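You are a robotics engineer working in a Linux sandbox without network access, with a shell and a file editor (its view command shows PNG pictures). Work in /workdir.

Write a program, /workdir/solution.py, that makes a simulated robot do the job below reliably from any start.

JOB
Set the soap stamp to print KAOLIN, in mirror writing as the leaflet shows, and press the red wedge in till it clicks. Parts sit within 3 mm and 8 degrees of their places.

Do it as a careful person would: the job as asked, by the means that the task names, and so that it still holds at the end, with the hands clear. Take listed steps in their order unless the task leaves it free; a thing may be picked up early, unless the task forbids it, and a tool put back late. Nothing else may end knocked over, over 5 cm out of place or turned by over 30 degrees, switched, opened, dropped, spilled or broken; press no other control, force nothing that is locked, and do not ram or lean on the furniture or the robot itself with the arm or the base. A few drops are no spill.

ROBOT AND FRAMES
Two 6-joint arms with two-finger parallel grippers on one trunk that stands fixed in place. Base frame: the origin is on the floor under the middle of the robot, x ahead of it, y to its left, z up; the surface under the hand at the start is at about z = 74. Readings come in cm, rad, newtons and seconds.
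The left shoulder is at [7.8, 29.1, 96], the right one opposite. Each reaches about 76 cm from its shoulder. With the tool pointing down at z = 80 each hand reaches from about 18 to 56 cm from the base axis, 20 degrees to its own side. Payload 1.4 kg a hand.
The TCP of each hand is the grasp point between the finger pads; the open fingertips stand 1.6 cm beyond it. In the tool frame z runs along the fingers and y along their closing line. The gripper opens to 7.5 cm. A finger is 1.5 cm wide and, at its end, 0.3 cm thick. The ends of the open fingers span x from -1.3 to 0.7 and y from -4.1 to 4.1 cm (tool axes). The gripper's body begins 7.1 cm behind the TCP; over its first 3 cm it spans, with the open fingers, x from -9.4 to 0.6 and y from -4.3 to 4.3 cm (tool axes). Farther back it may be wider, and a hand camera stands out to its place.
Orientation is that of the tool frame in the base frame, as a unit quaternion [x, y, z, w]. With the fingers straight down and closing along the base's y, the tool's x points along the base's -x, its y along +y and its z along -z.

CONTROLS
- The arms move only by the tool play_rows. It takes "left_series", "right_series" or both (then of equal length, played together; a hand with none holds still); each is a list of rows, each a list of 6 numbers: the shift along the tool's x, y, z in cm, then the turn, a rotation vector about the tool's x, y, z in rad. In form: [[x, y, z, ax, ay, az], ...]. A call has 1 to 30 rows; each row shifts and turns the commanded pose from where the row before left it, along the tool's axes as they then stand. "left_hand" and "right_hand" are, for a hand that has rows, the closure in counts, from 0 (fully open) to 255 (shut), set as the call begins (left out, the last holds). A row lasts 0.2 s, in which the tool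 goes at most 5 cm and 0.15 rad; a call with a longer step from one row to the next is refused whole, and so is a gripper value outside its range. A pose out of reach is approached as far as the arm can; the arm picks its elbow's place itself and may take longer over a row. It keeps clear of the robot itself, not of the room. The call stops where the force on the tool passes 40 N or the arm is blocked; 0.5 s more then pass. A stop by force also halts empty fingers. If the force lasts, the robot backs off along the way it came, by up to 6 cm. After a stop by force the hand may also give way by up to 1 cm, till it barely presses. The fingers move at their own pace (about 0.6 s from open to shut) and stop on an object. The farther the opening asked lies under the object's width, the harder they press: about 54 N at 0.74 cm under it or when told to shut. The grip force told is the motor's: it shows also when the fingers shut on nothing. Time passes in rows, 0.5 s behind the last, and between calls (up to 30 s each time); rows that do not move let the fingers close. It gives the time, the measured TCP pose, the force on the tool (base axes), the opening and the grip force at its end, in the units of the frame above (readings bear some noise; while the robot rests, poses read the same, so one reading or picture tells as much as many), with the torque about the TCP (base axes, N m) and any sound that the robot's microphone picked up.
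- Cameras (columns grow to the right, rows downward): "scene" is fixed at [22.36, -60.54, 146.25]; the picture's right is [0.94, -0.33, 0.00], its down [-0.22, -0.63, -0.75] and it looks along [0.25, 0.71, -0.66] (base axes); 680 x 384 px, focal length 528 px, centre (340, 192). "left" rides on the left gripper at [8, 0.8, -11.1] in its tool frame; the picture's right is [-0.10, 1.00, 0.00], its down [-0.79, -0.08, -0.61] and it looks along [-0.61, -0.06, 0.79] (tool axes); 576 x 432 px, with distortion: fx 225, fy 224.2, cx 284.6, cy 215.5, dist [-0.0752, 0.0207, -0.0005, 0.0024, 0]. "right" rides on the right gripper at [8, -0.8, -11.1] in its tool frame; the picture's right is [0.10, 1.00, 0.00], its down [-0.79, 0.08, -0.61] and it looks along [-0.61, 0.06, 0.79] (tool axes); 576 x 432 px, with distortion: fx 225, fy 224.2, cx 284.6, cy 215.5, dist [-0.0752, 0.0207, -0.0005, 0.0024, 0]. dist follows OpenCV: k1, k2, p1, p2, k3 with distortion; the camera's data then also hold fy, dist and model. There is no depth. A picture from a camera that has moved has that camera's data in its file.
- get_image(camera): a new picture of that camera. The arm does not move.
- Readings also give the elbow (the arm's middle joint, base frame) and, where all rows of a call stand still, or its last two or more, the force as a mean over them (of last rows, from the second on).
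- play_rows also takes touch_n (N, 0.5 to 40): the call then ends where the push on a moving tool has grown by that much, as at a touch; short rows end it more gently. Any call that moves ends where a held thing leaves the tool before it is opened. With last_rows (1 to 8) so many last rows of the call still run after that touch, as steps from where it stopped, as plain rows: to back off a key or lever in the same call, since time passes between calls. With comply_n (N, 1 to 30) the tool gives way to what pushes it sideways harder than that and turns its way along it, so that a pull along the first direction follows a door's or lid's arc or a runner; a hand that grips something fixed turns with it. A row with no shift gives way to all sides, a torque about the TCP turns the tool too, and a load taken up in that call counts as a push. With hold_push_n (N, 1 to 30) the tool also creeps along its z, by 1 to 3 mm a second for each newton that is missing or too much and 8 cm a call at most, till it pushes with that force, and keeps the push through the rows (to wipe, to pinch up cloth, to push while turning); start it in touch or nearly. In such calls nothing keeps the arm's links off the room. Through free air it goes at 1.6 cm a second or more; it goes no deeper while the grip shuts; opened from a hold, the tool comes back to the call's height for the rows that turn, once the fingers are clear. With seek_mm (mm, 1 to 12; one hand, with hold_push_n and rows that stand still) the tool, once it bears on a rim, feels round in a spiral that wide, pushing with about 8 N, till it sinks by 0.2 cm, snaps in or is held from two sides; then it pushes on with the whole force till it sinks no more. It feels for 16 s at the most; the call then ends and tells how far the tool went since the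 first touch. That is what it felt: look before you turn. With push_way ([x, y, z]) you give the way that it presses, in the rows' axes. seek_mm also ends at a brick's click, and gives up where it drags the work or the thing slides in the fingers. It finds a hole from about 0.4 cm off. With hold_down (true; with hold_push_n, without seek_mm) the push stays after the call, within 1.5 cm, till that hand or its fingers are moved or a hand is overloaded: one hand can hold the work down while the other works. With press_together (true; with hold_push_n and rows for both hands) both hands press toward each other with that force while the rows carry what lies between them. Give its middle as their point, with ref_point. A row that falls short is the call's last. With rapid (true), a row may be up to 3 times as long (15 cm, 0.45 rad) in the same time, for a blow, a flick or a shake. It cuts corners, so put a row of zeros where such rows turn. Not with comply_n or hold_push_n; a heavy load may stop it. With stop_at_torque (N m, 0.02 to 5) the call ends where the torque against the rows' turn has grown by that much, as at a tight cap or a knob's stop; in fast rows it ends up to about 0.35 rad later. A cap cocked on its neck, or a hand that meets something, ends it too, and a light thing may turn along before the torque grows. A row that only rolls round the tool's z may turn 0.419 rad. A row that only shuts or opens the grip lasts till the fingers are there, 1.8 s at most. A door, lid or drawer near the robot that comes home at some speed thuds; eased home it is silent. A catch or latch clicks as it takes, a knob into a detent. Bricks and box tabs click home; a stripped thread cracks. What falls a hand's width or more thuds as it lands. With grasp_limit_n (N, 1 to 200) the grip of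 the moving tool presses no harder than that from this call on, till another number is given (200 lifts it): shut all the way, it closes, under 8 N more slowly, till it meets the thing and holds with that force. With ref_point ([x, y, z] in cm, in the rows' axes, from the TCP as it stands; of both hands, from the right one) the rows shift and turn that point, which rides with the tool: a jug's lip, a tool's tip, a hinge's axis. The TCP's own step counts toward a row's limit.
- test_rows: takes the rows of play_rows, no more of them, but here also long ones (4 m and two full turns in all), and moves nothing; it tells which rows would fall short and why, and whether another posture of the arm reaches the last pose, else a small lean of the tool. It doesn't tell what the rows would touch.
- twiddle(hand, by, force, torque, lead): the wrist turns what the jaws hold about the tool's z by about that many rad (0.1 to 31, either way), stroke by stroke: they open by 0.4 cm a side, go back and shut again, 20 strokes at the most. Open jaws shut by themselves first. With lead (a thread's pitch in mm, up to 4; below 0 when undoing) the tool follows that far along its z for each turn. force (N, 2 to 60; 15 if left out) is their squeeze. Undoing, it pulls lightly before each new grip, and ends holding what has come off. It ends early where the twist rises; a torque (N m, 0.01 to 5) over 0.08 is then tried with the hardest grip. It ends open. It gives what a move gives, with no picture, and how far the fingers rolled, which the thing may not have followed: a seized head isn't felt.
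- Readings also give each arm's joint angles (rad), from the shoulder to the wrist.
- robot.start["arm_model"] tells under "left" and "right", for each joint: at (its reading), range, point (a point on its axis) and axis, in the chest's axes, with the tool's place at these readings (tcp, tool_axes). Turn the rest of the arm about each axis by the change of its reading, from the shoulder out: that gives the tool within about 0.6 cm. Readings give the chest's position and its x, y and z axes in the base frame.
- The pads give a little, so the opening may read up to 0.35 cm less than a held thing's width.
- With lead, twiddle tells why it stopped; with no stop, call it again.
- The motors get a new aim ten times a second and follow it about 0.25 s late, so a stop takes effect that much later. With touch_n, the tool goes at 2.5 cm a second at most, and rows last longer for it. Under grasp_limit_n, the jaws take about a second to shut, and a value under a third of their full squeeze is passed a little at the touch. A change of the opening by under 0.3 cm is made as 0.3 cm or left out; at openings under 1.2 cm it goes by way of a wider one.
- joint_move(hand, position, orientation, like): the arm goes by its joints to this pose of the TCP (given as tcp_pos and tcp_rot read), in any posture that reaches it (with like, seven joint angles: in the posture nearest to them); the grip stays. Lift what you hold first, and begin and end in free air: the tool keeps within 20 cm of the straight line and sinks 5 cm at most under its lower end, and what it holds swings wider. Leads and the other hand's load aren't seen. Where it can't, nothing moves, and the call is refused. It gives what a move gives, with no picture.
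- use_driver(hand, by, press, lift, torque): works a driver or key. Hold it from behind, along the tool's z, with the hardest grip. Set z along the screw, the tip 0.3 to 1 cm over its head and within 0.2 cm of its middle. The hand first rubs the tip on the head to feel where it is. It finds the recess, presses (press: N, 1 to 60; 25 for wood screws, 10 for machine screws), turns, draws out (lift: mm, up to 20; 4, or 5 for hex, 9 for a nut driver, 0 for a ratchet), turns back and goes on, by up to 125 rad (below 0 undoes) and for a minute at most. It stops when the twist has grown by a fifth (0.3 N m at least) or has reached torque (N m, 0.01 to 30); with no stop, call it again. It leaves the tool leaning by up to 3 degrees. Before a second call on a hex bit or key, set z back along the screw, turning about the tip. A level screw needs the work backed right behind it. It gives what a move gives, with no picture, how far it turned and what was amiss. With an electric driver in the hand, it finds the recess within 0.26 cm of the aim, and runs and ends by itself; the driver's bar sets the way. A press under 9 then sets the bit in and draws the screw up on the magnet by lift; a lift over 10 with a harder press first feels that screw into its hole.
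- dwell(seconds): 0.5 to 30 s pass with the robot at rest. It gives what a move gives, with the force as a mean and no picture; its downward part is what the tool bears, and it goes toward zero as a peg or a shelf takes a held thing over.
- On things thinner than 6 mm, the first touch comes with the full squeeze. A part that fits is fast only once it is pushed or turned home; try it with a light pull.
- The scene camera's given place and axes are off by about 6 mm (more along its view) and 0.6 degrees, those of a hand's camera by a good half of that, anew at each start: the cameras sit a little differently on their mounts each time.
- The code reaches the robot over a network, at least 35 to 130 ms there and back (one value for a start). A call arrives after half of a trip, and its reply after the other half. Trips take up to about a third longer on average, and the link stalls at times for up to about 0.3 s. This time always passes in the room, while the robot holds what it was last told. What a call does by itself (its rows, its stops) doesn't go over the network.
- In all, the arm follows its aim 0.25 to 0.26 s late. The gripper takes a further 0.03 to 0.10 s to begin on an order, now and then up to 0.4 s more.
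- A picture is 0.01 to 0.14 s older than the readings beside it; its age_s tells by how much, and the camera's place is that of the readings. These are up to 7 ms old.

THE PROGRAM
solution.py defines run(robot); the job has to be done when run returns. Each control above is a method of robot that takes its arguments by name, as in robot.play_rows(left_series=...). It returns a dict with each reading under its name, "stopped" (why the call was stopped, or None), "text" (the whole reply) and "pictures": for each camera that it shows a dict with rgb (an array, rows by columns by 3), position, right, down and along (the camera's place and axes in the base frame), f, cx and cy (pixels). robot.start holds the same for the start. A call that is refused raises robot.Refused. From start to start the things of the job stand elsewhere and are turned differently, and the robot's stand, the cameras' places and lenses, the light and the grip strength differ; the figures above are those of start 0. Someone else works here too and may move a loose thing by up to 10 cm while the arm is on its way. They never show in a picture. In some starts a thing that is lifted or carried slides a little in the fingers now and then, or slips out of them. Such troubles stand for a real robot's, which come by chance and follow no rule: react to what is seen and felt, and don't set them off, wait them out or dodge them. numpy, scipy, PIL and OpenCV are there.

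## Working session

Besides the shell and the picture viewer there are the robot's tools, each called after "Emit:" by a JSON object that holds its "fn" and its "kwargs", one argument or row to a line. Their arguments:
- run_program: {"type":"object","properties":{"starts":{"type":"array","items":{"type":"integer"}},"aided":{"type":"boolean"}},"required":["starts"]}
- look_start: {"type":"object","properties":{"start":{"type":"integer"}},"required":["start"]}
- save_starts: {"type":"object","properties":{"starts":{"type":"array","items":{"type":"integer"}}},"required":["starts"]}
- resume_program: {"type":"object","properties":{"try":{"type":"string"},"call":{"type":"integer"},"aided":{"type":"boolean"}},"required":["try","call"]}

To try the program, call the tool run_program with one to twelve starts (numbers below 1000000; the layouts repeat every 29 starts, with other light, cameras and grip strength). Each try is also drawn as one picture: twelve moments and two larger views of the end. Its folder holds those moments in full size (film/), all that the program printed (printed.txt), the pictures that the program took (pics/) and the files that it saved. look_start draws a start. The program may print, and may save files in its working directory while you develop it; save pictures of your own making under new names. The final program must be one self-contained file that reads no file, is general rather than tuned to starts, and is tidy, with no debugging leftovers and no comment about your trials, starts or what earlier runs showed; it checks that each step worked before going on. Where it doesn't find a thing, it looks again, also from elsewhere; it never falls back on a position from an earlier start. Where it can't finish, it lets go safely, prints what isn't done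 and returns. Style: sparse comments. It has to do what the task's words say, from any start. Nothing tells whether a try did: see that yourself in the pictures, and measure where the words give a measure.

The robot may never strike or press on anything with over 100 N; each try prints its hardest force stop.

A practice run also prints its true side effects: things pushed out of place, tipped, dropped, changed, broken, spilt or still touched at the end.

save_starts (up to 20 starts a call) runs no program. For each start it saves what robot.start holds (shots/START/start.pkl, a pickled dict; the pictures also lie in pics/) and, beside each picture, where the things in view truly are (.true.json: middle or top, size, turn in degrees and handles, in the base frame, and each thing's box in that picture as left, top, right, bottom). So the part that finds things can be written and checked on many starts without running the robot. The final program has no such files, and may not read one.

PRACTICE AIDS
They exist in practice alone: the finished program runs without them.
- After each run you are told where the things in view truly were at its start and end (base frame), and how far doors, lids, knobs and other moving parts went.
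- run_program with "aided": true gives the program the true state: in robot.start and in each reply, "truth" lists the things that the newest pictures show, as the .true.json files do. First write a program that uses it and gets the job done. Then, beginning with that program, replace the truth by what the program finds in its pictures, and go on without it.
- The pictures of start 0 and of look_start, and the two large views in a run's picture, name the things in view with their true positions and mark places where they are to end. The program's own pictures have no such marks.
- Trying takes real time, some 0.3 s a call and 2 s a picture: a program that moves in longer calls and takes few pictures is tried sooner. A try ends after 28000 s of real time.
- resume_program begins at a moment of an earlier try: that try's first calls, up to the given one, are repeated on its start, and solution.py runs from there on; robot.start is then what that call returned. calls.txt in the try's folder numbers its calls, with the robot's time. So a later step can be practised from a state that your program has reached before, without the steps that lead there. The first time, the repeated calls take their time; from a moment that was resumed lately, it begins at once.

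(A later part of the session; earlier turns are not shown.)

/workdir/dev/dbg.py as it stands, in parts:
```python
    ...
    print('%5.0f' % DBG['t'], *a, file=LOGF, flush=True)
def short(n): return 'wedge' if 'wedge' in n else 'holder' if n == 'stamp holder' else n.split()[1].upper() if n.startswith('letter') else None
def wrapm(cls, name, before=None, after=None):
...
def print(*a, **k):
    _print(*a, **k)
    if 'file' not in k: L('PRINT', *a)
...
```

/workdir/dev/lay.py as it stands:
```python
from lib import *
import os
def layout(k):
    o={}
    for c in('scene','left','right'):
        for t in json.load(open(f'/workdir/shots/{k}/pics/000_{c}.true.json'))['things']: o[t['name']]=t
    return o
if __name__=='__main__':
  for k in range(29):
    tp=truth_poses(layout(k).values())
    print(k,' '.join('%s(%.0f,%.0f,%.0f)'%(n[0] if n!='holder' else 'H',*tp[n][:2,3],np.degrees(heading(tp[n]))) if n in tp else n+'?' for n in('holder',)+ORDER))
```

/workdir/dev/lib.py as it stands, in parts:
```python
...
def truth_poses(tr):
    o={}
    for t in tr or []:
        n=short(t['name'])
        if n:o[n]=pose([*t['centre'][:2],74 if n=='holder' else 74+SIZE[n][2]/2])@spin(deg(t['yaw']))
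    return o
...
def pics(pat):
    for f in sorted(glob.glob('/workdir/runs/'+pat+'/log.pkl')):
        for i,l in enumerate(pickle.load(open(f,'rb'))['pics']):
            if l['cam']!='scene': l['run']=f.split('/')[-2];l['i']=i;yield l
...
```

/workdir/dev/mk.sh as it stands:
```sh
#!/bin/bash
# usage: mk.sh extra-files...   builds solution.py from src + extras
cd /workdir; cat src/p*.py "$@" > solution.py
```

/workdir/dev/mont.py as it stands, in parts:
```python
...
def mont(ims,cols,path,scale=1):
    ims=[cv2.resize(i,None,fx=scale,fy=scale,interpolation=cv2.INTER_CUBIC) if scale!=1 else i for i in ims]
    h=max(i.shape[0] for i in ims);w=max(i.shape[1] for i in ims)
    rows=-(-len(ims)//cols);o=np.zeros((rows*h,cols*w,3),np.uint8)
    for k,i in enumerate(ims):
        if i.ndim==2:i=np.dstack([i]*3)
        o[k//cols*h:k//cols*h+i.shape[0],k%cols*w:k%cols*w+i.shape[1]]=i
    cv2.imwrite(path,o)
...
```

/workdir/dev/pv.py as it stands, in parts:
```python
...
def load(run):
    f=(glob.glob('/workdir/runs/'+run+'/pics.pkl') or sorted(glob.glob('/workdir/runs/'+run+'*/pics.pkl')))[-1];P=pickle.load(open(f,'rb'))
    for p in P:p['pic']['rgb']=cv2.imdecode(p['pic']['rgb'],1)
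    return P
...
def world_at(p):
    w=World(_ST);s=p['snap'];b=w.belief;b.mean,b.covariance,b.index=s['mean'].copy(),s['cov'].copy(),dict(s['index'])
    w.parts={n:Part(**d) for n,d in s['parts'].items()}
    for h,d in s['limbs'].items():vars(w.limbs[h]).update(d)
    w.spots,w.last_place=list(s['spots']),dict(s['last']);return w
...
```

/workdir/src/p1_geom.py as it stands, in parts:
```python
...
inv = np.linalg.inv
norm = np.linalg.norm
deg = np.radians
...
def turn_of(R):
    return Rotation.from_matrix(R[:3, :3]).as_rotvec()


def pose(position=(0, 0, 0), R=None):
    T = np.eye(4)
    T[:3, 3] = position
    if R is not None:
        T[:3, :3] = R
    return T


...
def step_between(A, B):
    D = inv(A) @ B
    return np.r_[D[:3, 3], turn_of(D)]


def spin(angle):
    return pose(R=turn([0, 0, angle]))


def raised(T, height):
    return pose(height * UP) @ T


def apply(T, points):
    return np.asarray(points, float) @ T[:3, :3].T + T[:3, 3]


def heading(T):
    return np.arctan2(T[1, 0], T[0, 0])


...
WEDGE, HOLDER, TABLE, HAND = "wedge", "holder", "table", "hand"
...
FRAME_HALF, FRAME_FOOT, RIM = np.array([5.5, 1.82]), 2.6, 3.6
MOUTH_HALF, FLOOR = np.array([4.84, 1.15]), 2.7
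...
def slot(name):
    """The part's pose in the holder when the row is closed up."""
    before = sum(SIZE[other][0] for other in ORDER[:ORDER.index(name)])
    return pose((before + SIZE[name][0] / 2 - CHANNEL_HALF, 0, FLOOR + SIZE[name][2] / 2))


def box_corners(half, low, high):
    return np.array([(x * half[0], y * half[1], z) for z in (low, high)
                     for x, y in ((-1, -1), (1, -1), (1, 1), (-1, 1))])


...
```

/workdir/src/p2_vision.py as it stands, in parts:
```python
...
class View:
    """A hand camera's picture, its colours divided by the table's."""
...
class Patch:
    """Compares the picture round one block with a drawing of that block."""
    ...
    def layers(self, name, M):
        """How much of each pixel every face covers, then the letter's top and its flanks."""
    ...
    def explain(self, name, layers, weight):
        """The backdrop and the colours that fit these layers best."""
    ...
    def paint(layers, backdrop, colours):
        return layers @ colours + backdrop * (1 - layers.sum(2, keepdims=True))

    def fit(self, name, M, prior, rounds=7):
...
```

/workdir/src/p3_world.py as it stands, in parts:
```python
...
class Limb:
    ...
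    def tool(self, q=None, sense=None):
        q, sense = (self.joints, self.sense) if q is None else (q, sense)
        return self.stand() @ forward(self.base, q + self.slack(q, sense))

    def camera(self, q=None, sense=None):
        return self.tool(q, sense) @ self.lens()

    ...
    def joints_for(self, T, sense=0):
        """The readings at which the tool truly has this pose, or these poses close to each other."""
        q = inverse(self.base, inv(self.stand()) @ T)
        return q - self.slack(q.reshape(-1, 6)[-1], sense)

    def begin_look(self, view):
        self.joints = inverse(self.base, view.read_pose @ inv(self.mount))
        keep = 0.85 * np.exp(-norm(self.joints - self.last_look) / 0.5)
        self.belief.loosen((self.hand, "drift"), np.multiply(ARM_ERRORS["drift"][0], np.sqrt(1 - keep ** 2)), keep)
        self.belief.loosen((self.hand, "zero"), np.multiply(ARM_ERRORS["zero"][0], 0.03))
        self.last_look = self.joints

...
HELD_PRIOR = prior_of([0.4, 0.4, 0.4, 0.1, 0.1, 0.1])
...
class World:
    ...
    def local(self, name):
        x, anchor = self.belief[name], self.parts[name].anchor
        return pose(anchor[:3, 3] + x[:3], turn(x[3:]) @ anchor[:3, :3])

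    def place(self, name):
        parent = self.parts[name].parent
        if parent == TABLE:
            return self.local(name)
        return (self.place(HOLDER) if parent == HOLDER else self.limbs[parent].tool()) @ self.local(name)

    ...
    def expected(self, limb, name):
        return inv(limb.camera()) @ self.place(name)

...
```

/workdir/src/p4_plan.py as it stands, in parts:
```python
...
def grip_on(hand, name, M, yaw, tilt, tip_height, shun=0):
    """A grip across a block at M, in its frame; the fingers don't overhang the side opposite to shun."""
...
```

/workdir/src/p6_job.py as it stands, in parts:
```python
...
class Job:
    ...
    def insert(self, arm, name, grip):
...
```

```bash
cd /workdir && grep -n "" runs/029_start8/log.txt | sed -n '8,14p;300,440p' | grep -v "approach\|stops so far\|seated" | cut -c1-180; python3 dev/pv.py 029_start8 '[10,11,12,65,66,67,68,71]'
```

```text
8:   35   pic 7 r KLOh h:0.07 
9:   38   pic 8 r EINhw h:0.07 
10:   42   pic 9 r EIOh h:0.29 
11:   45 PLAN N call 22 straight left tilt 20 merit 6.6 at [55.94 15.65] q [-0.3   1.12  0.94  0.87 -0.28 -0.89]
13:   56   pic 10 l N  
300:  755   pic 82 r hw h:0.08 
302:  760   pic 83 r h h:0.00 
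303:  760   track wedge True 
304:  762   line [ 0.  0. -2.] err [0.01 0.09 0.03] F [0.0, -0.4, 1.3]
305:  764   squeeze 1.35 16.9
306:  766   line [0. 0. 5.] err [0.11 0.06 0.21] F [0.4, 0.0, -1.6]
308:  777   pic 84 r hw w:0.07 h:0.04  grip [-0.02 -0.02  0.3 ] rel [8.65 3.52 2.29] [  0.  -0. -84.] TRUE [8.6  3.37 2.35] yaw -84 tilt 1
310:  784   line [ 0.   0.  -1.7] err [-0.07 -0.01  0.13] F [-1.4, -0.9, 4.8]
311:  788   line [0. 0. 5.] err [ 0.08 -0.04  0.15] F [-0.3, 0.2, -1.2]
312:  788 PLAN wedge call 336 straight left tilt 20 merit 7.7 at [39.69 -5.92] q [-0.81  0.93  1.33  0.52 -0.07 -0.17]
314:  802   pic 85 l hw h:0.11 
316:  806   pic 86 l h h:0.14 
317:  806   track wedge True 
318:  808   line [ 0.  0. -2.] err [ 0.01 -0.    0.04] F [0.1, -0.7, 0.9]
319:  810   squeeze 1.95 17.4
320:  812   line [0. 0. 5.] err [ 0.03  0.05 -0.1 ] F [-0.6, -0.3, -0.8]
322:  822   pic 87 l w w:0.21! w:0.21  grip [ 0.26  0.63 19.79]
323:  822 PRINT Setback: the wedge doesn't sit right in the fingers
324:  824   line [0. 0. 3.] err [-0.05  0.04  0.06] F [-0.5, 0.3, -0.7]
326:  836   pic 88 l w w:0.21  grip [ 0.32  0.64 25.15]
328:  843   line [ 0.   0.  -1.7] err [-0.05  0.1  -0.11] F [0.0, 0.5, 0.5]
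329:  846   line [0. 0. 5.] err [ 0.05  0.08 -0.08] F [0.3, 0.2, -2.1]
330:  846 PLAN wedge call 358 straight left tilt 20 merit 8.5 at [39.69 -5.99] q [-0.83  1.02  1.14  0.83 -0.31 -1.12]
332:  853   pic 89 l h h:0.22 w:0.16! w:0.16! 
333:  853   track wedge False 
334:  853 PRINT Setback: the wedge isn't where it was
335:  853  inspect [39.51 -6.22] (30,)
337:  863   pic 90 l Ehw h:0.02 
338:  863  inspect [38.63 -6.08] (19, 0, 6.0)
340:  873   pic 91 l hw h:0.12 w:0.10! 
341:  873  inspect [38.16 -6.57] (19, 1.7, 6.0)
343:  886   pic 92 r h h:0.08 
344:  886  inspect [38.16 -6.57] (19, -1.7, 6.0)
346:  899   pic 93 l   
347:  899   FALLEN wedge True [38.73 -6.71 74.7 ] z [-0.98 -0.19 -0.  ] x [-0.  0. -1.] TRUE [39.7, -6.7, 74.7] -169.0 90
348:  899 PLAN wedge call 376 stage [40. -6.] up -0.0>1.0 left tilt 44 merit 3.8 at [38.03 -6.85] q [-1.    0.9   1.52  0.36 -0.69 -1.01]
350:  912   pic 94 l h h:0.21 
351:  912   track wedge True 
353:  916   pic 95 l h h:0.26 
354:  916   track wedge True w:0.17
355:  919   line [ 0.  0. -2.] err [0.   0.03 0.11] F [-0.3, -0.4, 1.6]
356:  921   squeeze 1.95 17.4
357:  924   line [0. 0. 5.] err [ 0.03  0.09 -0.12] F [-0.8, -1.6, -1.0]
358:  924 PRINT Setback: the left arm can't reach that far
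360:  931   pic 96 l hw w:0.13 h:0.29  grip [-0.06 -0.07 -0.56] rel [13.06  7.1   1.97] [ 56.  77. -56.] TRUE [13.26  6.5   1.95] yaw -90 tilt 90
362:  937   line [ 0.   0.  -1.7] err [ 0.09 -0.06  0.27] F [-0.9, -0.1, 1.8]
363:  941   line [0. 0. 5.] err [ 0.09 -0.05 -0.08] F [0.0, 0.9, -0.8]
364:  941 PLAN wedge call 392 stage [34. -3.] up -0.0>1.0 right tilt 44 merit 4.4 at [ 39.42 -11.81] q [ 0.72  0.55  2.22 -0.13  0.67  0.85]
366:  956   pic 97 r h h:0.29 
367:  956   track wedge True 
369:  961   pic 98 r   
370:  961   track wedge True w:0.16
372:  966   pic 99 r   
373:  966   track wedge True 
374:  969   line [ 0.  0. -2.] err [-0.04  0.1   0.02] F [-0.9, 0.8, 1.7]
375:  971   squeeze 1.95 17.7
376:  975   line [0. 0. 5.] err [0.19 0.23 0.46] F [0.2, 0.8, -1.9]
378:  984   pic 100 r hw w:0.06 h:0.06  grip [-0.06 -0.03  0.06] rel [ 9.8  -3.18  2.46] [ 1.  0. 78.] TRUE [ 9.63 -3.31  2.55] yaw 78 tilt 2
380:  991   line [ 0.   0.  -1.7] err [0.21 0.57 1.69] F [-1.3, -3.1, 8.1]
381:  995   line [0. 0. 5.] err [-0.01 -0.27  0.15] F [0.8, 1.7, -1.6]
382:  995 PLAN wedge call 411 straight left tilt 10 merit 8.4 at [34.05 -2.2 ] q [-0.84  0.84  1.5   0.62  0.03  0.09]
384: 1010   pic 101 l hw h:0.10 
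386: 1015   pic 102 l h h:0.16 
387: 1015   track wedge True 
388: 1017   line [ 0.  0. -2.] err [-0.1   0.04  0.02] F [0.6, -0.8, 0.7]
389: 1019   squeeze 1.95 17.6
390: 1022   line [0. 0. 5.] err [-0.03  0.03  0.07] F [-0.2, -0.2, -1.5]
392: 1030   pic 103 l hw w:0.08 h:0.15  grip [-0.04 -0.01  0.68] rel [0.09 0.15 3.69] [0. 1. 0.] TRUE [-0.    0.08  3.65] yaw 0 tilt 1
395: 1034   pic 104 l hw w:0.10 h:0.02  grip [-0.07 -0.    1.62] rel [0.08 0.09 1.08] [0. 1. 0.] TRUE [-0.    0.08  1.15] yaw 0 tilt 1
397: 1035   line [ 0.2  0.2 -1.1] err [-0.23 -0.16  0.05] F [0.5, -1.2, 1.8]
398: 1039   line [0. 0. 5.] err [-0.13 -0.    0.01] F [-0.1, -0.2, -1.3]
400: 1045   pic 105 l   
401: 1045  inspect [45.24  5.73] (28,)
403: 1051   pic 106 l Th h:0.02 
406: 1062   pic 107 l h h:0.12 
408: 1065   pic 108 l h h:0.23 
410: 1069   pic 109 l h h:0.19 
411: 1071   line [ 0.  -0.  -1.5] err [ 0.04 -0.06  0.12] F [0.5, 0.0, 1.6]
412: 1072   squeeze 1.9 58.0
414: 1090 PRINT Setback: the left arm stopped: stopped in row 1 (left hand): the force on the tool passed its limit at 40 N (the readings are from after the stop); the commanded po
424: 1108   pic 110 l h h:0.16 
427: 1112   pic 111 l h h:0.17 
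429: 1114   line [ 0.  -0.  -1.5] err [-0.   -0.07  0.08] F [-1.6, -0.1, 0.6]
431: 1115   squeeze 1.9 57.6
440: 1124   press 32 True [42.46  1.68 79.58] [-0.7, -0.7, 5.4] TRUE [-0.    0.08  0.05] yaw 1 tilt 0
```

View /workdir/tmp/a.png

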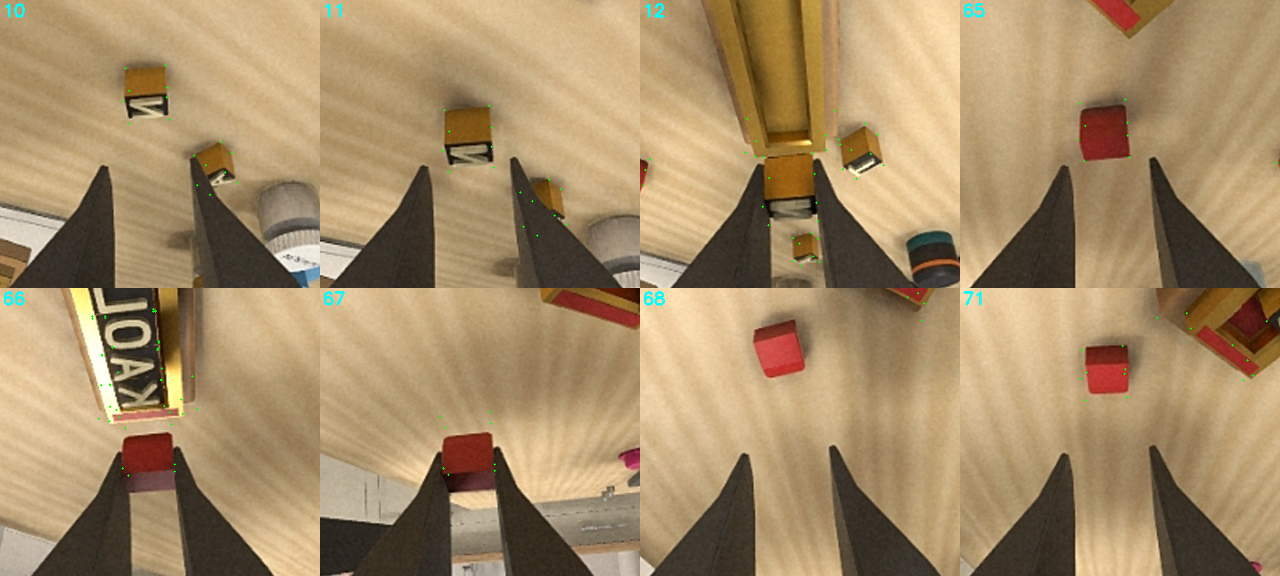

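```bash
cd /workdir && cat dev/x6.py; cat > tmp/t.py <<'E'
import sys;sys.path.insert(0,'dev')
from pv import *
P=load('029_start8')
ims=[]
for k in (66,87,103):
    p=P[k];w=world_at(p);limb=w.limbs[p['hand']];v=View(p['pic']);limb.begin_look(v);name=WEDGE
    M=w.expected(limb,name);patch=Patch(v,name,M,16,np.zeros_like(v.hidden),HAND)
    for sunk in (0,.4,.8):
        f=patch.fit(name,inv(limb.camera())@raised(w.place(name),-sunk),HELD_PRIOR,10)
        d=step_between(M,f.pose)
        lay=patch.layers(name,f.pose);bd,col,us=patch.explain(name,lay,patch.open)
        body=lay.sum(2);red=(v.ruddy[patch.window]>.35)&(v.brassy[patch.window]<.25)
        print(k,sunk,'cost %.2f total %.0f'%(f.cost,f.total),d[:3],np.degrees(d[3:]),'unred %.2f'%(1-np.average(red,weights=body**4)))
        if sunk<.5:ims+=[cv2.resize(np.clip(x[...,::-1]*180,0,255).astype(np.uint8),(320,320),interpolation=0) for x in ((patch.image,patch.paint(lay,bd,col)) if sunk==0 else (patch.paint(lay,bd,col),))]
mont(ims,3,'tmp/a.png',.8)
E
dev/mk.sh; python3 tmp/t.py
```

```text
from pv import *
o=[]
for run,ks in eval(sys.argv[1]):
  P=load(run)
  for i in ks:
    p=P[i];held=[n for n,q in p['parents'].items() if q==p['hand']]
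    n=held[0];v=View(p['pic']);w=world_at(p);limb=w.limbs[p['hand']];M=w.expected(limb,n);T=inv(p['lens'])
    pt=Patch(v,n,M,16,np.zeros_like(v.hidden),HAND);f=pt.fit(n,M,HELD_PRIOR,10)
    A,B=inv(T)@M,inv(T)@f.pose@step(f.offset)
    print(run,i,n,'%.2f'%f.cost,(B-A)[:3,3].round(2),np.degrees(turn_of(B@inv(A))).round(1),np.sqrt(np.diag(inv(f.information))))
    L=pt.layers(n,f.pose);b,c,u=pt.explain(n,L,pt.open);im=np.hstack([pt.image,pt.paint(L,b,c)])
    o.append(cv2.resize(show(im*1.3),(400,240),interpolation=cv2.INTER_CUBIC))
if o:mont(o,3,'tmp/a.png')
66 0 cost 0.22 total 2281 [-0.237 -0.009 -0.034] [ 0.783 -0.297  0.193] unred 0.36
66 0.4 cost 0.22 total 1592 [-0.086  0.013 -0.705] [  0.825 -23.49   -0.845] unred 0.35
66 0.8 cost 0.23 total 1852 [-0.258  0.038 -0.887] [  0.062 -17.37   -2.728] unred 0.35
87 0 cost 0.23 total 2252 [-0.149 -0.011 -0.082] [-0.265 -0.649 -0.24 ] unred 0.37
87 0.4 cost 0.23 total 1842 [ 0.048 -0.015 -0.621] [ -0.285 -18.218  -0.673] unred 0.36
87 0.8 cost 0.21 total 1814 [-0.267  0.011 -0.935] [ -1.764 -19.985   0.519] unred 0.34
103 0 cost 0.08 total 3368 [ 0.101 -0.004 -0.045] [-0.282  1.52   0.18 ] unred 0.05
103 0.4 cost 0.17 total 3502 [ 0.184 -0.02  -0.606] [ 1.212 10.567  0.432] unred 0.17
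103 0.8 cost 0.23 total 2664 [ 0.605 -0.097 -1.534] [ 4.845 28.609  3.844] unred 0.32
```

View /workdir/tmp/a.png

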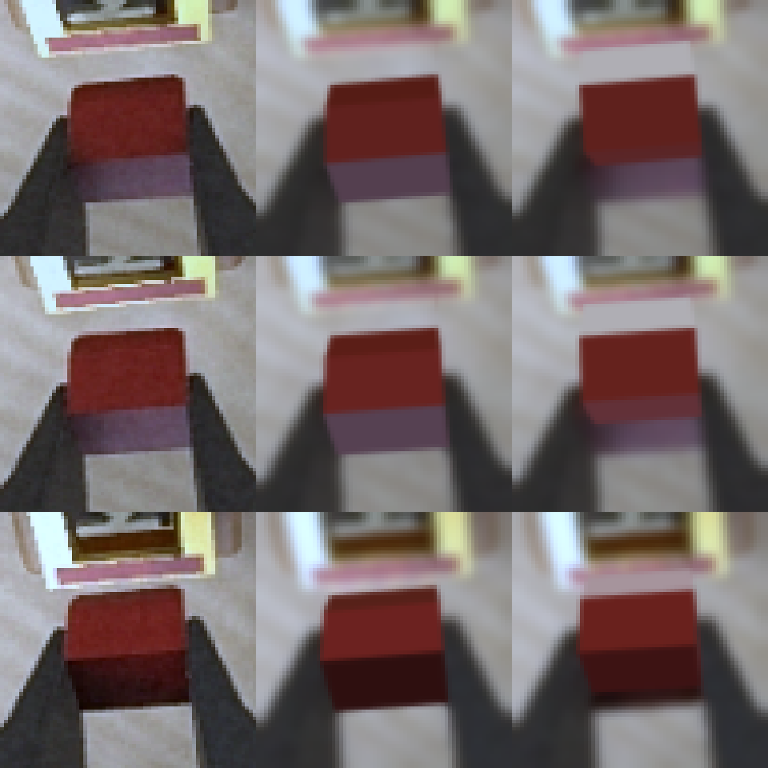

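```bash
cd /workdir && cat > tmp/t.py <<'E'
import sys;sys.path.insert(0,'dev')
from pv import *
for run in sorted(glob.glob('runs/02[5-9]*/pics.pkl')):
  P=load(run.split('/')[1])
  for k,p in enumerate(P):
    if p['parents'].get(WEDGE)!=p['hand']:continue
    w=world_at(p);limb=w.limbs[p['hand']];v=View(p['pic']);limb.begin_look(v);name=WEDGE
    M=w.expected(limb,name);patch=Patch(v,name,M,16,np.zeros_like(v.hidden),HAND)
    f=patch.fit(name,M,HELD_PRIOR,10)
    lay=patch.layers(name,f.pose);s=''
    for i in range(lay.shape[2]):
        m=lay[...,i]>.9
        if m.sum()>30:s+=' | %d n%d r%.2f b%.2f g%.2f'%(i,m.sum(),np.percentile(v.ruddy[patch.window][m],25),np.median(v.brassy[patch.window][m]),np.median(v.image[patch.window][m][:,1]))
    if f.cost>.125:print(run[5:16],k,'%.2f'%f.cost,s)
E
python3 tmp/t.py; grep -n "" runs/029_start8/log.txt | sed -n '11,22p' | cut -c1-180
```

```text
027_start1/ 89 0.19  | 0 n305 r0.31 b-0.21 g0.30 | 3 n142 r0.59 b0.16 g0.19 | 7 n471 r0.52 b0.09 g0.19
027_start1/ 90 0.20  | 0 n317 r0.30 b-0.21 g0.30 | 3 n143 r0.59 b0.19 g0.12 | 7 n485 r0.52 b0.10 g0.17
027_start1/ 92 0.21  | 0 n318 r0.32 b-0.20 g0.27 | 3 n142 r0.59 b0.23 g0.11 | 7 n485 r0.52 b0.09 g0.17
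027_start10 67 0.14  | 0 n377 r0.55 b-0.11 g0.16 | 3 n89 r-0.05 b-0.03 g0.72 | 7 n392 r0.66 b0.11 g0.11
027_start2/ 70 0.18  | 0 n131 r0.07 b-0.17 g0.35 | 4 n152 r0.60 b0.11 g0.16 | 8 n377 r0.56 b0.11 g0.13
027_start2/ 84 0.27  | 0 n363 r0.45 b-0.05 g0.08 | 3 n94 r-0.05 b-0.02 g0.29 | 7 n400 r0.35 b0.06 g0.12
027_start4/ 54 0.15  | 0 n312 r0.27 b-0.16 g0.18 | 3 n116 r0.58 b0.15 g0.19 | 7 n414 r0.63 b0.04 g0.24
027_start4/ 55 0.30  | 0 n291 r0.27 b-0.15 g0.18 | 3 n115 r-0.07 b-0.03 g0.74 | 7 n395 r0.60 b0.04 g0.19
027_start4/ 56 0.27  | 0 n289 r0.27 b-0.15 g0.18 | 3 n113 r-0.06 b-0.06 g0.92 | 7 n395 r0.62 b0.05 g0.18
027_start5/ 83 0.16  | 0 n199 r0.12 b-0.17 g0.28 | 5 n189 r0.58 b0.12 g0.22 | 9 n500 r0.57 b0.06 g0.20
027_start5/ 87 0.15  | 0 n308 r0.48 b-0.14 g0.18 | 5 n121 r-0.03 b-0.01 g0.57 | 9 n424 r0.62 b0.06 g0.18
027_start5/ 88 0.17  | 0 n305 r0.48 b-0.15 g0.18 | 5 n123 r-0.04 b-0.01 g0.60 | 9 n426 r0.63 b0.08 g0.16
027_start5/ 89 0.21  | 0 n286 r0.48 b-0.15 g0.18 | 5 n126 r-0.04 b0.01 g0.53 | 9 n419 r0.61 b0.08 g0.16
027_start5/ 90 0.17  | 0 n304 r0.48 b-0.13 g0.18 | 5 n119 r-0.04 b0.00 g0.55 | 9 n415 r0.63 b0.10 g0.15
027_start5/ 91 0.16  | 0 n301 r0.48 b-0.12 g0.17 | 5 n120 r-0.04 b-0.01 g0.57 | 9 n417 r0.64 b0.09 g0.14
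027_start9/ 66 0.21  | 0 n334 r0.59 b-0.09 g0.14 | 3 n114 r-0.05 b0.00 g0.59 | 7 n421 r0.58 b0.02 g0.17
027_start9/ 67 0.21  | 0 n168 r0.57 b-0.06 g0.12 | 3 n206 r-0.05 b-0.01 g0.63 | 7 n525 r0.61 b0.01 g0.15
027_start9/ 68 0.24  | 0 n146 r0.52 b-0.02 g0.10 | 3 n219 r-0.05 b-0.01 g0.63 | 7 n537 r0.61 b-0.00 g0.14
027_start9/ 69 0.30  | 0 n213 r0.50 b-0.06 g0.10 | 3 n180 r-0.06 b-0.02 g0.58 | 7 n502 r0.39 b-0.00 g0.14
027_start9/ 70 0.27  | 0 n155 r0.47 b-0.04 g0.10 | 3 n213 r-0.06 b-0.00 g0.59 | 7 n536 r0.57 b0.01 g0.14
029_start13 57 0.14  | 0 n201 r0.21 b-0.20 g0.35 | 5 n205 r0.58 b0.11 g0.24 | 9 n542 r0.57 b0.06 g0.21
029_start13 61 0.17  | 0 n353 r0.44 b-0.12 g0.12 | 3 n102 r-0.05 b-0.02 g0.76 | 7 n406 r0.61 b0.03 g0.17
029_start14 56 0.15  | 0 n331 r0.32 b-0.14 g0.19 | 3 n137 r0.59 b0.24 g0.16 | 7 n474 r0.65 b0.09 g0.20
029_start14 57 0.23  | 0 n298 r0.34 b-0.11 g0.19 | 3 n155 r-0.06 b-0.04 g0.75 | 7 n488 r0.63 b0.10 g0.16
029_start14 58 0.30  | 0 n289 r0.32 b-0.13 g0.19 | 3 n153 r-0.07 b-0.02 g0.66 | 7 n490 r0.60 b0.08 g0.17
029_start14 59 0.33  | 0 n287 r0.32 b-0.13 g0.20 | 3 n157 r-0.08 b-0.03 g0.59 | 7 n488 r0.60 b0.08 g0.16
029_start6/ 63 0.23  | 0 n229 r0.45 b-0.10 g0.15 | 3 n145 r-0.06 b-0.01 g0.53 | 7 n430 r0.59 b0.06 g0.15
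029_start8/ 63 0.13  | 0 n69 r0.00 b-0.20 g0.53 | 4 n171 r0.55 b0.09 g0.21 | 8 n413 r0.53 b0.08 g0.19
029_start8/ 66 0.22  | 0 n314 r0.18 b-0.22 g0.39 | 3 n137 r0.58 b0.17 g0.17 | 7 n462 r0.59 b0.06 g0.19
029_start8/ 67 0.21  | 0 n53 r0.55 b0.09 g0.21 | 3 n250 r0.00 b0.03 g0.88 | 7 n531 r0.56 b0.12 g0.22
029_start8/ 87 0.23  | 0 n321 r0.19 b-0.23 g0.40 | 3 n130 r0.59 b0.17 g0.17 | 7 n450 r0.60 b0.07 g0.19
029_start8/ 88 0.21  | 3 n273 r-0.01 b0.01 g0.89 | 7 n564 r0.55 b0.11 g0.22
029_start8/ 96 0.13  | 0 n698 r0.52 b0.07 g0.19 | 9 n75 r0.03 b-0.20 g0.55
029_start8/ 104 0.24  | 0 n336 r0.46 b-0.03 g0.09 | 5 n95 r-0.06 b0.02 g0.43 | 9 n378 r0.56 b0.05 g0.15
11:   45 PLAN N call 22 straight left tilt 20 merit 6.6 at [55.94 15.65] q [-0.3   1.12  0.94  0.87 -0.28 -0.89]
12:   56   approach [-0.01  0.08 -0.1 ] bias [-3 -2  2 -1 -7 -3]
13:   56   pic 10 l N  
14:   60   approach [-0.08 -0.01 -0.13] bias [-3  1 -6  5 -9 -3]
15:   60   pic 11 l   
16:   60   track N True 
17:   62   line [ 0.  0. -2.] err [-0.   -0.02  0.05] F [-0.3, -0.8, 1.2]
18:   64   squeeze 1.95 17.6
19:   66   line [0. 0. 5.] err [-0.26  0.13 -0.5 ] F [0.0, 0.2, -1.6]
20:   72   approach [-0.14  0.03 -0.25] bias [ -2   1 -15  11  -7   0]
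21:   72   pic 12 l Nh N:0.09 h:0.11  grip [-0.09 -0.03 -0.65] rel [ 0.59 -0.11  3.38] [-0.  1.  0.] TRUE [ 0.78 -0.1   3.3 ] yaw 0 tilt 0
22:   72 PRINT Setback: the N doesn't sit right in the fingers
```

```bash
cd /workdir && cat > tmp/t.py <<'E'
import sys;sys.path.insert(0,'dev')
from pv import *
P=load('029_start8')
for k in (10,11,12,13):
    w=world_at(P[k]);print(k,w.parts['N'].parent,w.local('N')[:3,3],np.degrees(turn_of(w.local('N'))),w.belief['N'], w.limbs['left'].tool()[:3,3])
w=world_at(P[12]);print(w.local('N'))
H=w.place(HOLDER)
for s in (1,-1):
    g=grip_on('left','N',H@slot('N'),heading(H)+np.pi*(s<0),deg(20),RIM-FLOOR+.22,0);print(inv(g.tool))
E
python3 tmp/t.py
```

```text
10 table [56.324 15.954 75.203] [ 0.035 -0.124 38.775] [ 1.114 -0.383  0.003  0.001 -0.002 -0.011] [55.932 15.724 81.719]
11 table [56.454 15.987 75.203] [ 0.026 -0.138 38.479] [ 1.243 -0.35   0.003  0.001 -0.002 -0.016] [55.981 15.676 78.693]
12 left [-0.292  0.     1.096] [   0.    -160.436    0.   ] [0. 0. 0. 0. 0. 0.] [46.646  7.822 82.183]
13 left [-0.383 -0.001  1.067] [   0.084 -161.088   -0.182] [-0.091 -0.001 -0.028  0.002 -0.011  0.001] [39.536 11.515 80.941]
[[-0.942  0.    -0.335 -0.292]
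 [-0.     1.    -0.     0.   ]
 [ 0.335 -0.    -0.942  1.096]
 [ 0.     0.     0.     1.   ]]
[[-0.94  -0.    -0.342  0.096]
 [ 0.     1.    -0.001 -0.   ]
 [ 0.342 -0.001 -0.94   1.686]
 [ 0.     0.     0.     1.   ]]
[[ 0.94  -0.    -0.342  0.096]
 [-0.    -1.     0.001  0.   ]
 [-0.342 -0.001 -0.94   1.686]
 [ 0.     0.     0.     1.   ]]
```

```bash
cd /workdir && cat > tmp/t.py <<'E'
import sys;sys.path.insert(0,'dev')
from pv import *
P=load('029_start8')
for k in (81,100):
    w=world_at(P[k]);l=w.limbs[P[k]['hand']];print(l.joints,l.tool(),l.joints_for(raised(l.tool(),-5)),w.local(WEDGE)[:3,3],P[k]['call'])
E
python3 tmp/t.py; grep -n "" runs/029_start8/log.txt | sed -n '293,297p;377,381p' | cut -c1-180; grep -h -B1 "line \[ 0.   0.  -1.7\]" runs/02[5-9]*/log.txt | grep line | awk '{print}' | grep -v "err \[[^]]* -\?0\.[0-5][0-9]* *\]" | head
```

```text
[-1.161  0.989  1.401  0.824 -0.787  1.505] [[ 0.609  0.47   0.639 36.057]
 [ 0.33  -0.883  0.335 -3.742]
 [ 0.722  0.007 -0.692 81.071]
 [ 0.     0.     0.     1.   ]] [-1.164  1.112  1.384  0.717 -0.787  1.504] [0.278 0.    1.439] 315
[ 1.18   1.058  1.267  1.196  0.708 -1.012] [[ 0.431 -0.777  0.458 33.15 ]
 [-0.541 -0.629 -0.558 -1.936]
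 [ 0.722 -0.007 -0.692 81.02 ]
 [ 0.     0.     0.     1.   ]] [ 1.178  1.18   1.246  1.098  0.707 -1.011] [0.192 0.    1.488] 407
293:  728   approach [ 0.18 -0.14  0.23] bias [-10  -8   7   1  -5  -2]
294:  728   pic 81 l hw w:0.09 h:0.14  grip [-0.05 -0.08 -0.44] rel [ 7.99 -0.78  2.4 ] [ -0.  -1. -23.] TRUE [ 8.06 -0.98  2.25] yaw -23 tilt 1
295:  733   approach [ 0.09 -0.36  0.23] bias [-9 -8 12  3 -3 -2]
296:  735   line [ 0.   0.  -1.7] err [ 0.21 -0.67  1.67] F [-3.3, 3.2, 8.8]
297:  739   line [0. 0. 5.] err [-0.12  0.32 -0.18] F [0.8, -3.5, -1.5]
377:  984   approach [-0.03  0.07  0.09] bias [ -5  -4 -14  14   3  -5]
378:  984   pic 100 r hw w:0.06 h:0.06  grip [-0.06 -0.03  0.06] rel [ 9.8  -3.18  2.46] [ 1.  0. 78.] TRUE [ 9.63 -3.31  2.55] yaw 78 tilt 2
379:  989   approach [0.25 0.51 0.32] bias [-4 -4 -3 12  3 -5]
380:  991   line [ 0.   0.  -1.7] err [0.21 0.57 1.69] F [-1.3, -3.1, 8.1]
381:  995   line [0. 0. 5.] err [-0.01 -0.27  0.15] F [0.8, 1.7, -1.6]
  405   line [ 0.   0.  -1.7] err [0.4  0.16 1.35] F [-5.4, -3.0, 7.4]
  723   line [ 0.   0.  -1.7] err [ 0.43 -0.17  2.01] F [-6.9, 3.9, 8.3]
  468   line [ 0.   0.  -1.7] err [0.15 0.54 1.7 ] F [-3.0, -3.7, 7.2]
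  727   line [ 0.   0.  -1.7] err [ 0.55 -0.08  1.38] F [-4.0, 2.8, 5.6]
  566   line [ 0.   0.  -1.7] err [ 4.4  -0.09  3.63] F [-3.1, 0.5, 5.8]
  311   line [ 0.   0.  -1.7] err [ 0.23 -0.24  0.61] F [-0.7, 0.8, 3.7]
  735   line [ 0.   0.  -1.7] err [ 0.21 -0.67  1.67] F [-3.3, 3.2, 8.8]
  991   line [ 0.   0.  -1.7] err [0.21 0.57 1.69] F [-1.3, -3.1, 8.1]
```

```bash
cd /workdir && grep -n "" runs/029_start19/log.txt | sed -n '11,100p' | grep -v "stops so far" | cut -c1-170; python3 dev/pv.py 029_start19 '[17,19,22,25,26,27,28,29]'
```

```text
11:   52 PLAN N call 22 straight left tilt 44 merit 4.5 at [47.13 17.93] q [-0.22  0.57  2.24 -0.4   0.21  0.27]
12:   63   approach [-0.35  0.16 -0.48] bias [-4 -6 -4 -4 -8 -6]
13:   63   pic 10 l A  
14:   63   track N True 
15:   68   approach [-0.19  0.05 -0.09] bias [ -5  -5  -6  -5 -10  -7]
16:   68   pic 11 l h h:0.17 
17:   68   track N True 
18:   73   approach [ 0.06 -0.    0.01] bias [-4 -6 -5 -4 -7 -8]
19:   73   pic 12 l h h:0.28 
20:   73   track N True 
21:   76   line [ 0.  0. -2.] err [-0.09 -0.   -0.08] F [0.5, -0.5, 1.0]
22:   78   squeeze 1.91 19.4
23:   81   line [0. 0. 5.] err [ 0.06 -0.01  0.08] F [0.4, -0.2, -2.4]
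24:   89   approach [-0.34 -0.49  0.09] bias [ 5 -3 -6 -7 -4 -6]
25:   89   pic 13 l Nh N:0.08 h:0.10  grip [-0.04 -0.01 -0.97] rel [0.56 0.55 3.65] [-0.  1. -0.] TRUE [0.83 0.74 3.8 ] yaw 0 tilt 1
26:   94   approach [-0.12 -0.02 -0.05] bias [  5  -1 -11  -5  -4  -6]
27:   94   pic 14 l Nh N:0.09 h:0.22  grip [-0.07 -0.   -1.7 ] rel [0.63 0.03 1.24] [-0.  1.  0.] TRUE [0.91 0.1  1.2 ] yaw 0 tilt 2
28:   96   line [ 0.  -0.  -1.1] err [ 0.1  -0.06  0.19] F [-4.0, 1.5, -0.4]
29:  100   line [ 0.5 -0.8 -0. ] err [0.06 0.04 0.11] F [-5.7, 3.0, 0.0]
30:  104   line [0. 0. 5.] err [ 0.18  0.08 -0.26] F [0.3, 0.3, -0.6]
31:  104   pic 15 l h h:0.00 
32:  104   seated N True [-0.12 -0.01] TRUE [ 0.09 -0.1   0.  ] yaw 1 tilt 0
33:  104 PLAN I call 43 straight left tilt 44 merit 4.9 at [45.73  6.79] q [-0.6   0.66  2.06 -0.3  -0.29 -0.26]
34:  115   approach [ 0.32  0.13 -0.08] bias [ 0 -7 -5 -2 -5 -4]
35:  115   pic 16 l h h:0.12 
36:  115   track I False I:0.23! I:0.23!
37:  115 PRINT Setback: the I isn't where it was
38:  115  inspect [46.96  6.54] (30,)
39:  122   approach [ 0.21 -0.05  0.17] bias [-1 -9  2 -2 -2 -1]
40:  122   pic 17 l AEIKh h:0.03 
41:  122 PLAN I call 50 straight left tilt 44 merit 4.9 at [45.8   6.82] q [-0.59  0.66  2.06 -0.3  -0.28 -0.25]
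42:  134   approach [-0.11  0.2  -0.02] bias [-3 -5 -4 -2 -4 -4]
43:  134   pic 18 l h h:0.14 
44:  134   track I False I:0.18! I:0.18!
45:  134 PRINT Setback: the I isn't where it was
46:  134  inspect [46.99  6.57] (30,)
47:  141   approach [ 0.17 -0.11 -0.15] bias [-2 -6 -7  8 -3 -4]
48:  141   pic 19 l AEIKh h:0.05 
49:  141 PLAN I call 57 straight left tilt 38 merit 4.8 at [45.87  6.81] q [-0.58  0.67  1.95 -0.1  -0.24 -0.27]
50:  152   approach [-0.08  0.04  0.06] bias [-4 -5 -4 -1 -8 -3]
51:  152   pic 20 l Ih h:0.12 
52:  157   approach [ 0.01 -0.03  0.03] bias [-3 -6 -1 -5 -5 -2]
53:  157   pic 21 l h h:0.25 
54:  157   track I True I:0.06!
55:  160   line [ 0.  0. -2.] err [ 0.07 -0.02  0.02] F [0.4, -1.3, 0.5]
56:  162   squeeze 1.93 19.9
57:  165   line [0. 0. 5.] err [0.08 0.03 0.08] F [-1.1, 0.8, -1.5]
58:  172   approach [-0.2  -0.49  0.23] bias [ 5 -1 -4 -2 -4 -6]
59:  172   pic 22 l Ih I:0.07 h:0.11  grip [-0.03 -0.07 -0.47] rel [0.43 0.48 3.84] [-0.  1. -1.] TRUE [1.14 0.53 4.  ] yaw 1 tilt 1
60:  172   seated N False [-0.15 -0.01] TRUE [ 0.09 -0.1   0.  ] yaw 1 tilt 0
61:  177   approach [-0.09 -0.07 -0.15] bias [ 6 -2 -5 -1 -2 -3]
62:  177   pic 23 l Ih I:0.05 h:0.21  grip [-0.04 -0.11 -1.81] rel [ 0.65 -0.05  1.06] [ 0.  1. -0.] TRUE [1.41 0.02 1.2 ] yaw 2 tilt 1
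63:  177   seated N False [-0.15 -0.01] TRUE [ 0.09 -0.1   0.  ] yaw 1 tilt 0
64:  179   line [ 0.  -0.  -1.1] err [0.31 0.07 0.72] F [-4.6, 3.0, 1.5]
65:  183   approach [ 0.13 -0.1   0.18] bias [  6  -9  12 -12  -3  -4]
66:  183   pic 24 l Ih I:0.06 h:0.09  grip [-0.02 -0.14 -2.55] rel [ 0.74 -0.15  1.34] [ 0.  1. -1.] TRUE [ 1.45 -0.12  1.5 ] yaw 2 tilt 2
67:  183   seated N False [-0.16 -0.01] TRUE [ 0.09 -0.1   0.  ] yaw 1 tilt 0
68:  188   approach [-0.14 -0.   -0.02] bias [ 7  0 -7  1 -3 -4]
69:  188   pic 25 l Ih I:0.06 h:0.19  grip [-0.02 -0.15 -2.92] rel [ 0.87 -0.02  1.18] [-0.  1. -0.] TRUE [ 1.5  -0.03  1.3 ] yaw 3 tilt 3
70:  188   seated N False [-0.16 -0.01] TRUE [ 0.09 -0.1   0.  ] yaw 1 tilt 0
71:  189   line [ 0.  -0.  -1.1] err [-0.25  0.29 -0.1 ] F [-6.5, 3.6, 2.9]
72:  195   line [ 0.5 -0.8 -0. ] err [-0.56  0.92  0.02] F [-6.7, 4.3, 2.1]
73:  197 PRINT Setback: the left arm can't reach that far
74:  199   line [0. 0. 3.] err [ 0.12  0.26 -0.54] F [-0.5, 0.3, -1.4]
75:  199 PLAN L call 80 straight left tilt 38 merit 5.6 at [54.94 24.53] q [-0.04  0.77  1.75  0.05  0.29  0.45]
76:  209   approach [ 0.15  0.54 -0.05] bias [-3 -3 -4  1 -6 -4]
77:  209   pic 26 l L h:0.15! 
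78:  214   approach [-0.11  0.12 -0.1 ] bias [-3 -4 -3 -3 -3 -5]
79:  214   pic 27 l  h:0.12! 
80:  214   track L True 
81:  218   approach [-0.    0.    0.02] bias [-4 -3 -4 -2 -4 -5]
82:  218   pic 28 l  h:0.09! 
83:  218   track L True 
84:  220   line [ 0.  0. -2.] err [ 0.02 -0.01  0.08] F [1.1, 0.2, 0.6]
85:  222   squeeze 1.91 19.3
86:  225   line [0. 0. 5.] err [-0.04  0.02 -0.18] F [-0.1, -0.1, -1.6]
87:  232   approach [-0.26 -0.36 -0.11] bias [  2 -10   9 -15  -5  -7]
88:  232   pic 29 l Lh L:0.07 h:0.11  grip [-0.06 -0.01 -0.47] rel [0.55 0.2  3.43] [-0. -0. -0.] TRUE [0.73 0.29 3.4 ] yaw 0 tilt 1
89:  232   seated I False [0. 0.] TRUE [ 1.86 -0.02  0.  ] yaw 4 tilt 0
90:  236   approach [ 0.37 -0.68  1.29] bias [  4   0   8  -4 -11  -4]
91:  236   pic 30 l Lh L:0.08 h:0.17  grip [-0.09 -0.   -1.3 ] rel [-0.21 -0.12  2.55] [-1.  3. -0.] TRUE [ 0.02 -0.1   2.5 ] yaw 0 tilt 2
92:  236   seated I False [0. 0.] TRUE [ 1.5  -0.03  0.1 ] yaw 4 tilt 17
93:  241   approach [ 0.13 -0.41 -0.11] bias [  6  -1   3   8 -14  -5]
94:  241   pic 31 l Lh L:0.08 h:0.16  grip [-0.09  0.02 -1.42] rel [0.19 0.02 1.08] [-0.  1. -1.] TRUE [0.43 0.   1.  ] yaw 0 tilt 1
95:  241   seated I False [0. 0.] TRUE [ 0.69 -0.02 -0.7 ] yaw 65 tilt 90
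96:  245   approach [-0.3   0.37 -0.51] bias [ 6 -6  8 -4 -9 -5]
97:  245   pic 32 l Lh L:0.08 h:0.29  grip [-0.12  0.01 -2.39] rel [ 1.15 -0.06  0.62] [ 0. -0.  0.] TRUE [ 1.46 -0.03  0.5 ] yaw 1 tilt 3
98:  245   seated I False [0. 0.] TRUE [ 0.69 -0.02 -0.7 ] yaw -9 tilt 90
99:  250   approach [-0.22  0.38 -0.29] bias [  4  -7   7 -10  -8  -6]
100:  250   pic 33 l Lh L:0.09 h:0.12  grip [-0.16 -0.02 -4.68] rel [ 1.11 -0.13  0.85] [0. 1. 0.] TRUE [ 1.41 -0.12  0.7 ] yaw 0 tilt 3
```

View /workdir/tmp/a.png

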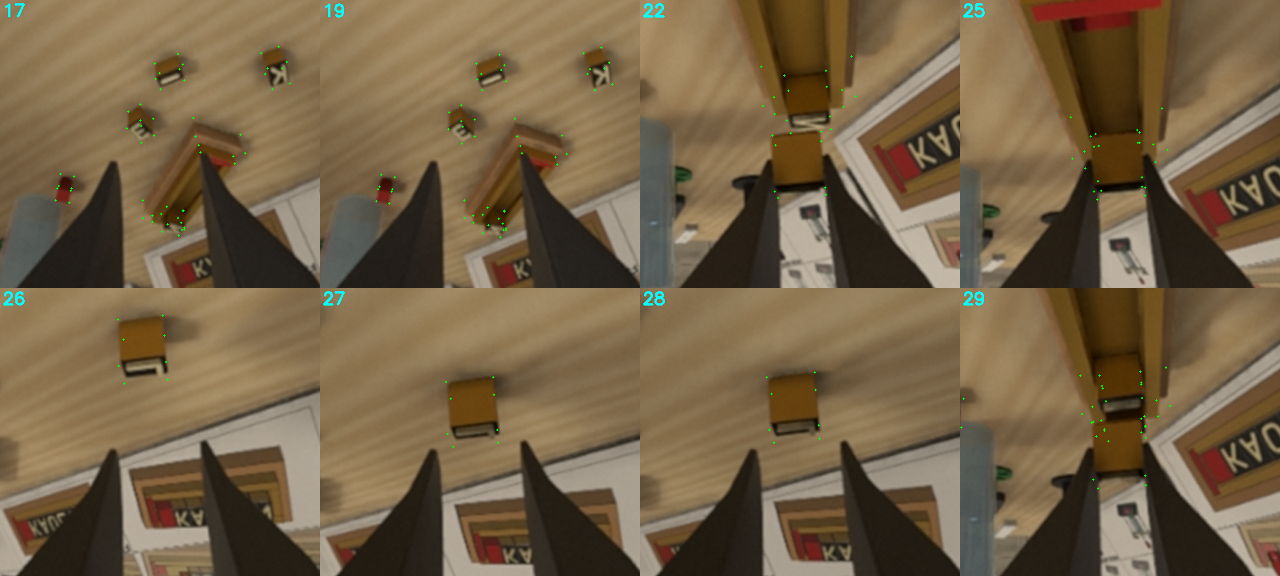

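```bash
cd /workdir && cat > tmp/t.py <<'E'
import sys;sys.path.insert(0,'dev')
from lay import *
ims=[]
for k in (12,19,16,27,11,14):
    L=layout(k);im=np.full((330,420,3),255,np.uint8);px=lambda p:(int(210-p[1]*5),int(330-(p[0]-18)*5))
    for n,t in L.items():
        s=np.array(t['size'][:2])/2;c=apply(pose((*t['centre'][:2],0))@spin(deg(t['yaw'])),box_corners(s,0,0)[:4])
        cv2.polylines(im,[np.array([px(p) for p in c])],True,(0,0,200) if 'wedge' in n or 'stamp holder'==n else (0,0,0))
        cv2.putText(im,n.split()[1].upper() if n.startswith('letter') else n[:5],(px(t['centre'])[0]+6,px(t['centre'])[1]),0,.4,(200,0,0))
    for s in(1,-1):
        for r in (50,60,70):cv2.circle(im,px((6,30*s)),r*5,(180,220,180))
    cv2.putText(im,str(k),(3,20),0,.7,(0,0,0),2);ims.append(im)
mont(ims,3,'tmp/a.png',1)
for k in range(29):
    tp=truth_poses(layout(k).values());H=tp[HOLDER]
    print(k,'%.0f'%min(norm(H[:2,3]-(6,30*s)) for s in(1,-1)),end='; ')
E
python3 tmp/t.py
```

```text
0 33; 1 37; 2 40; 3 37; 4 51; 5 50; 6 45; 7 48; 8 47; 9 45; 10 40; 11 52; 12 63; 13 39; 14 50; 15 39; 16 33; 17 34; 18 35; 19 60; 20 27; 21 44; 22 26; 23 49; 24 50; 25 27; 26 51; 27 50; 28 36; 
```

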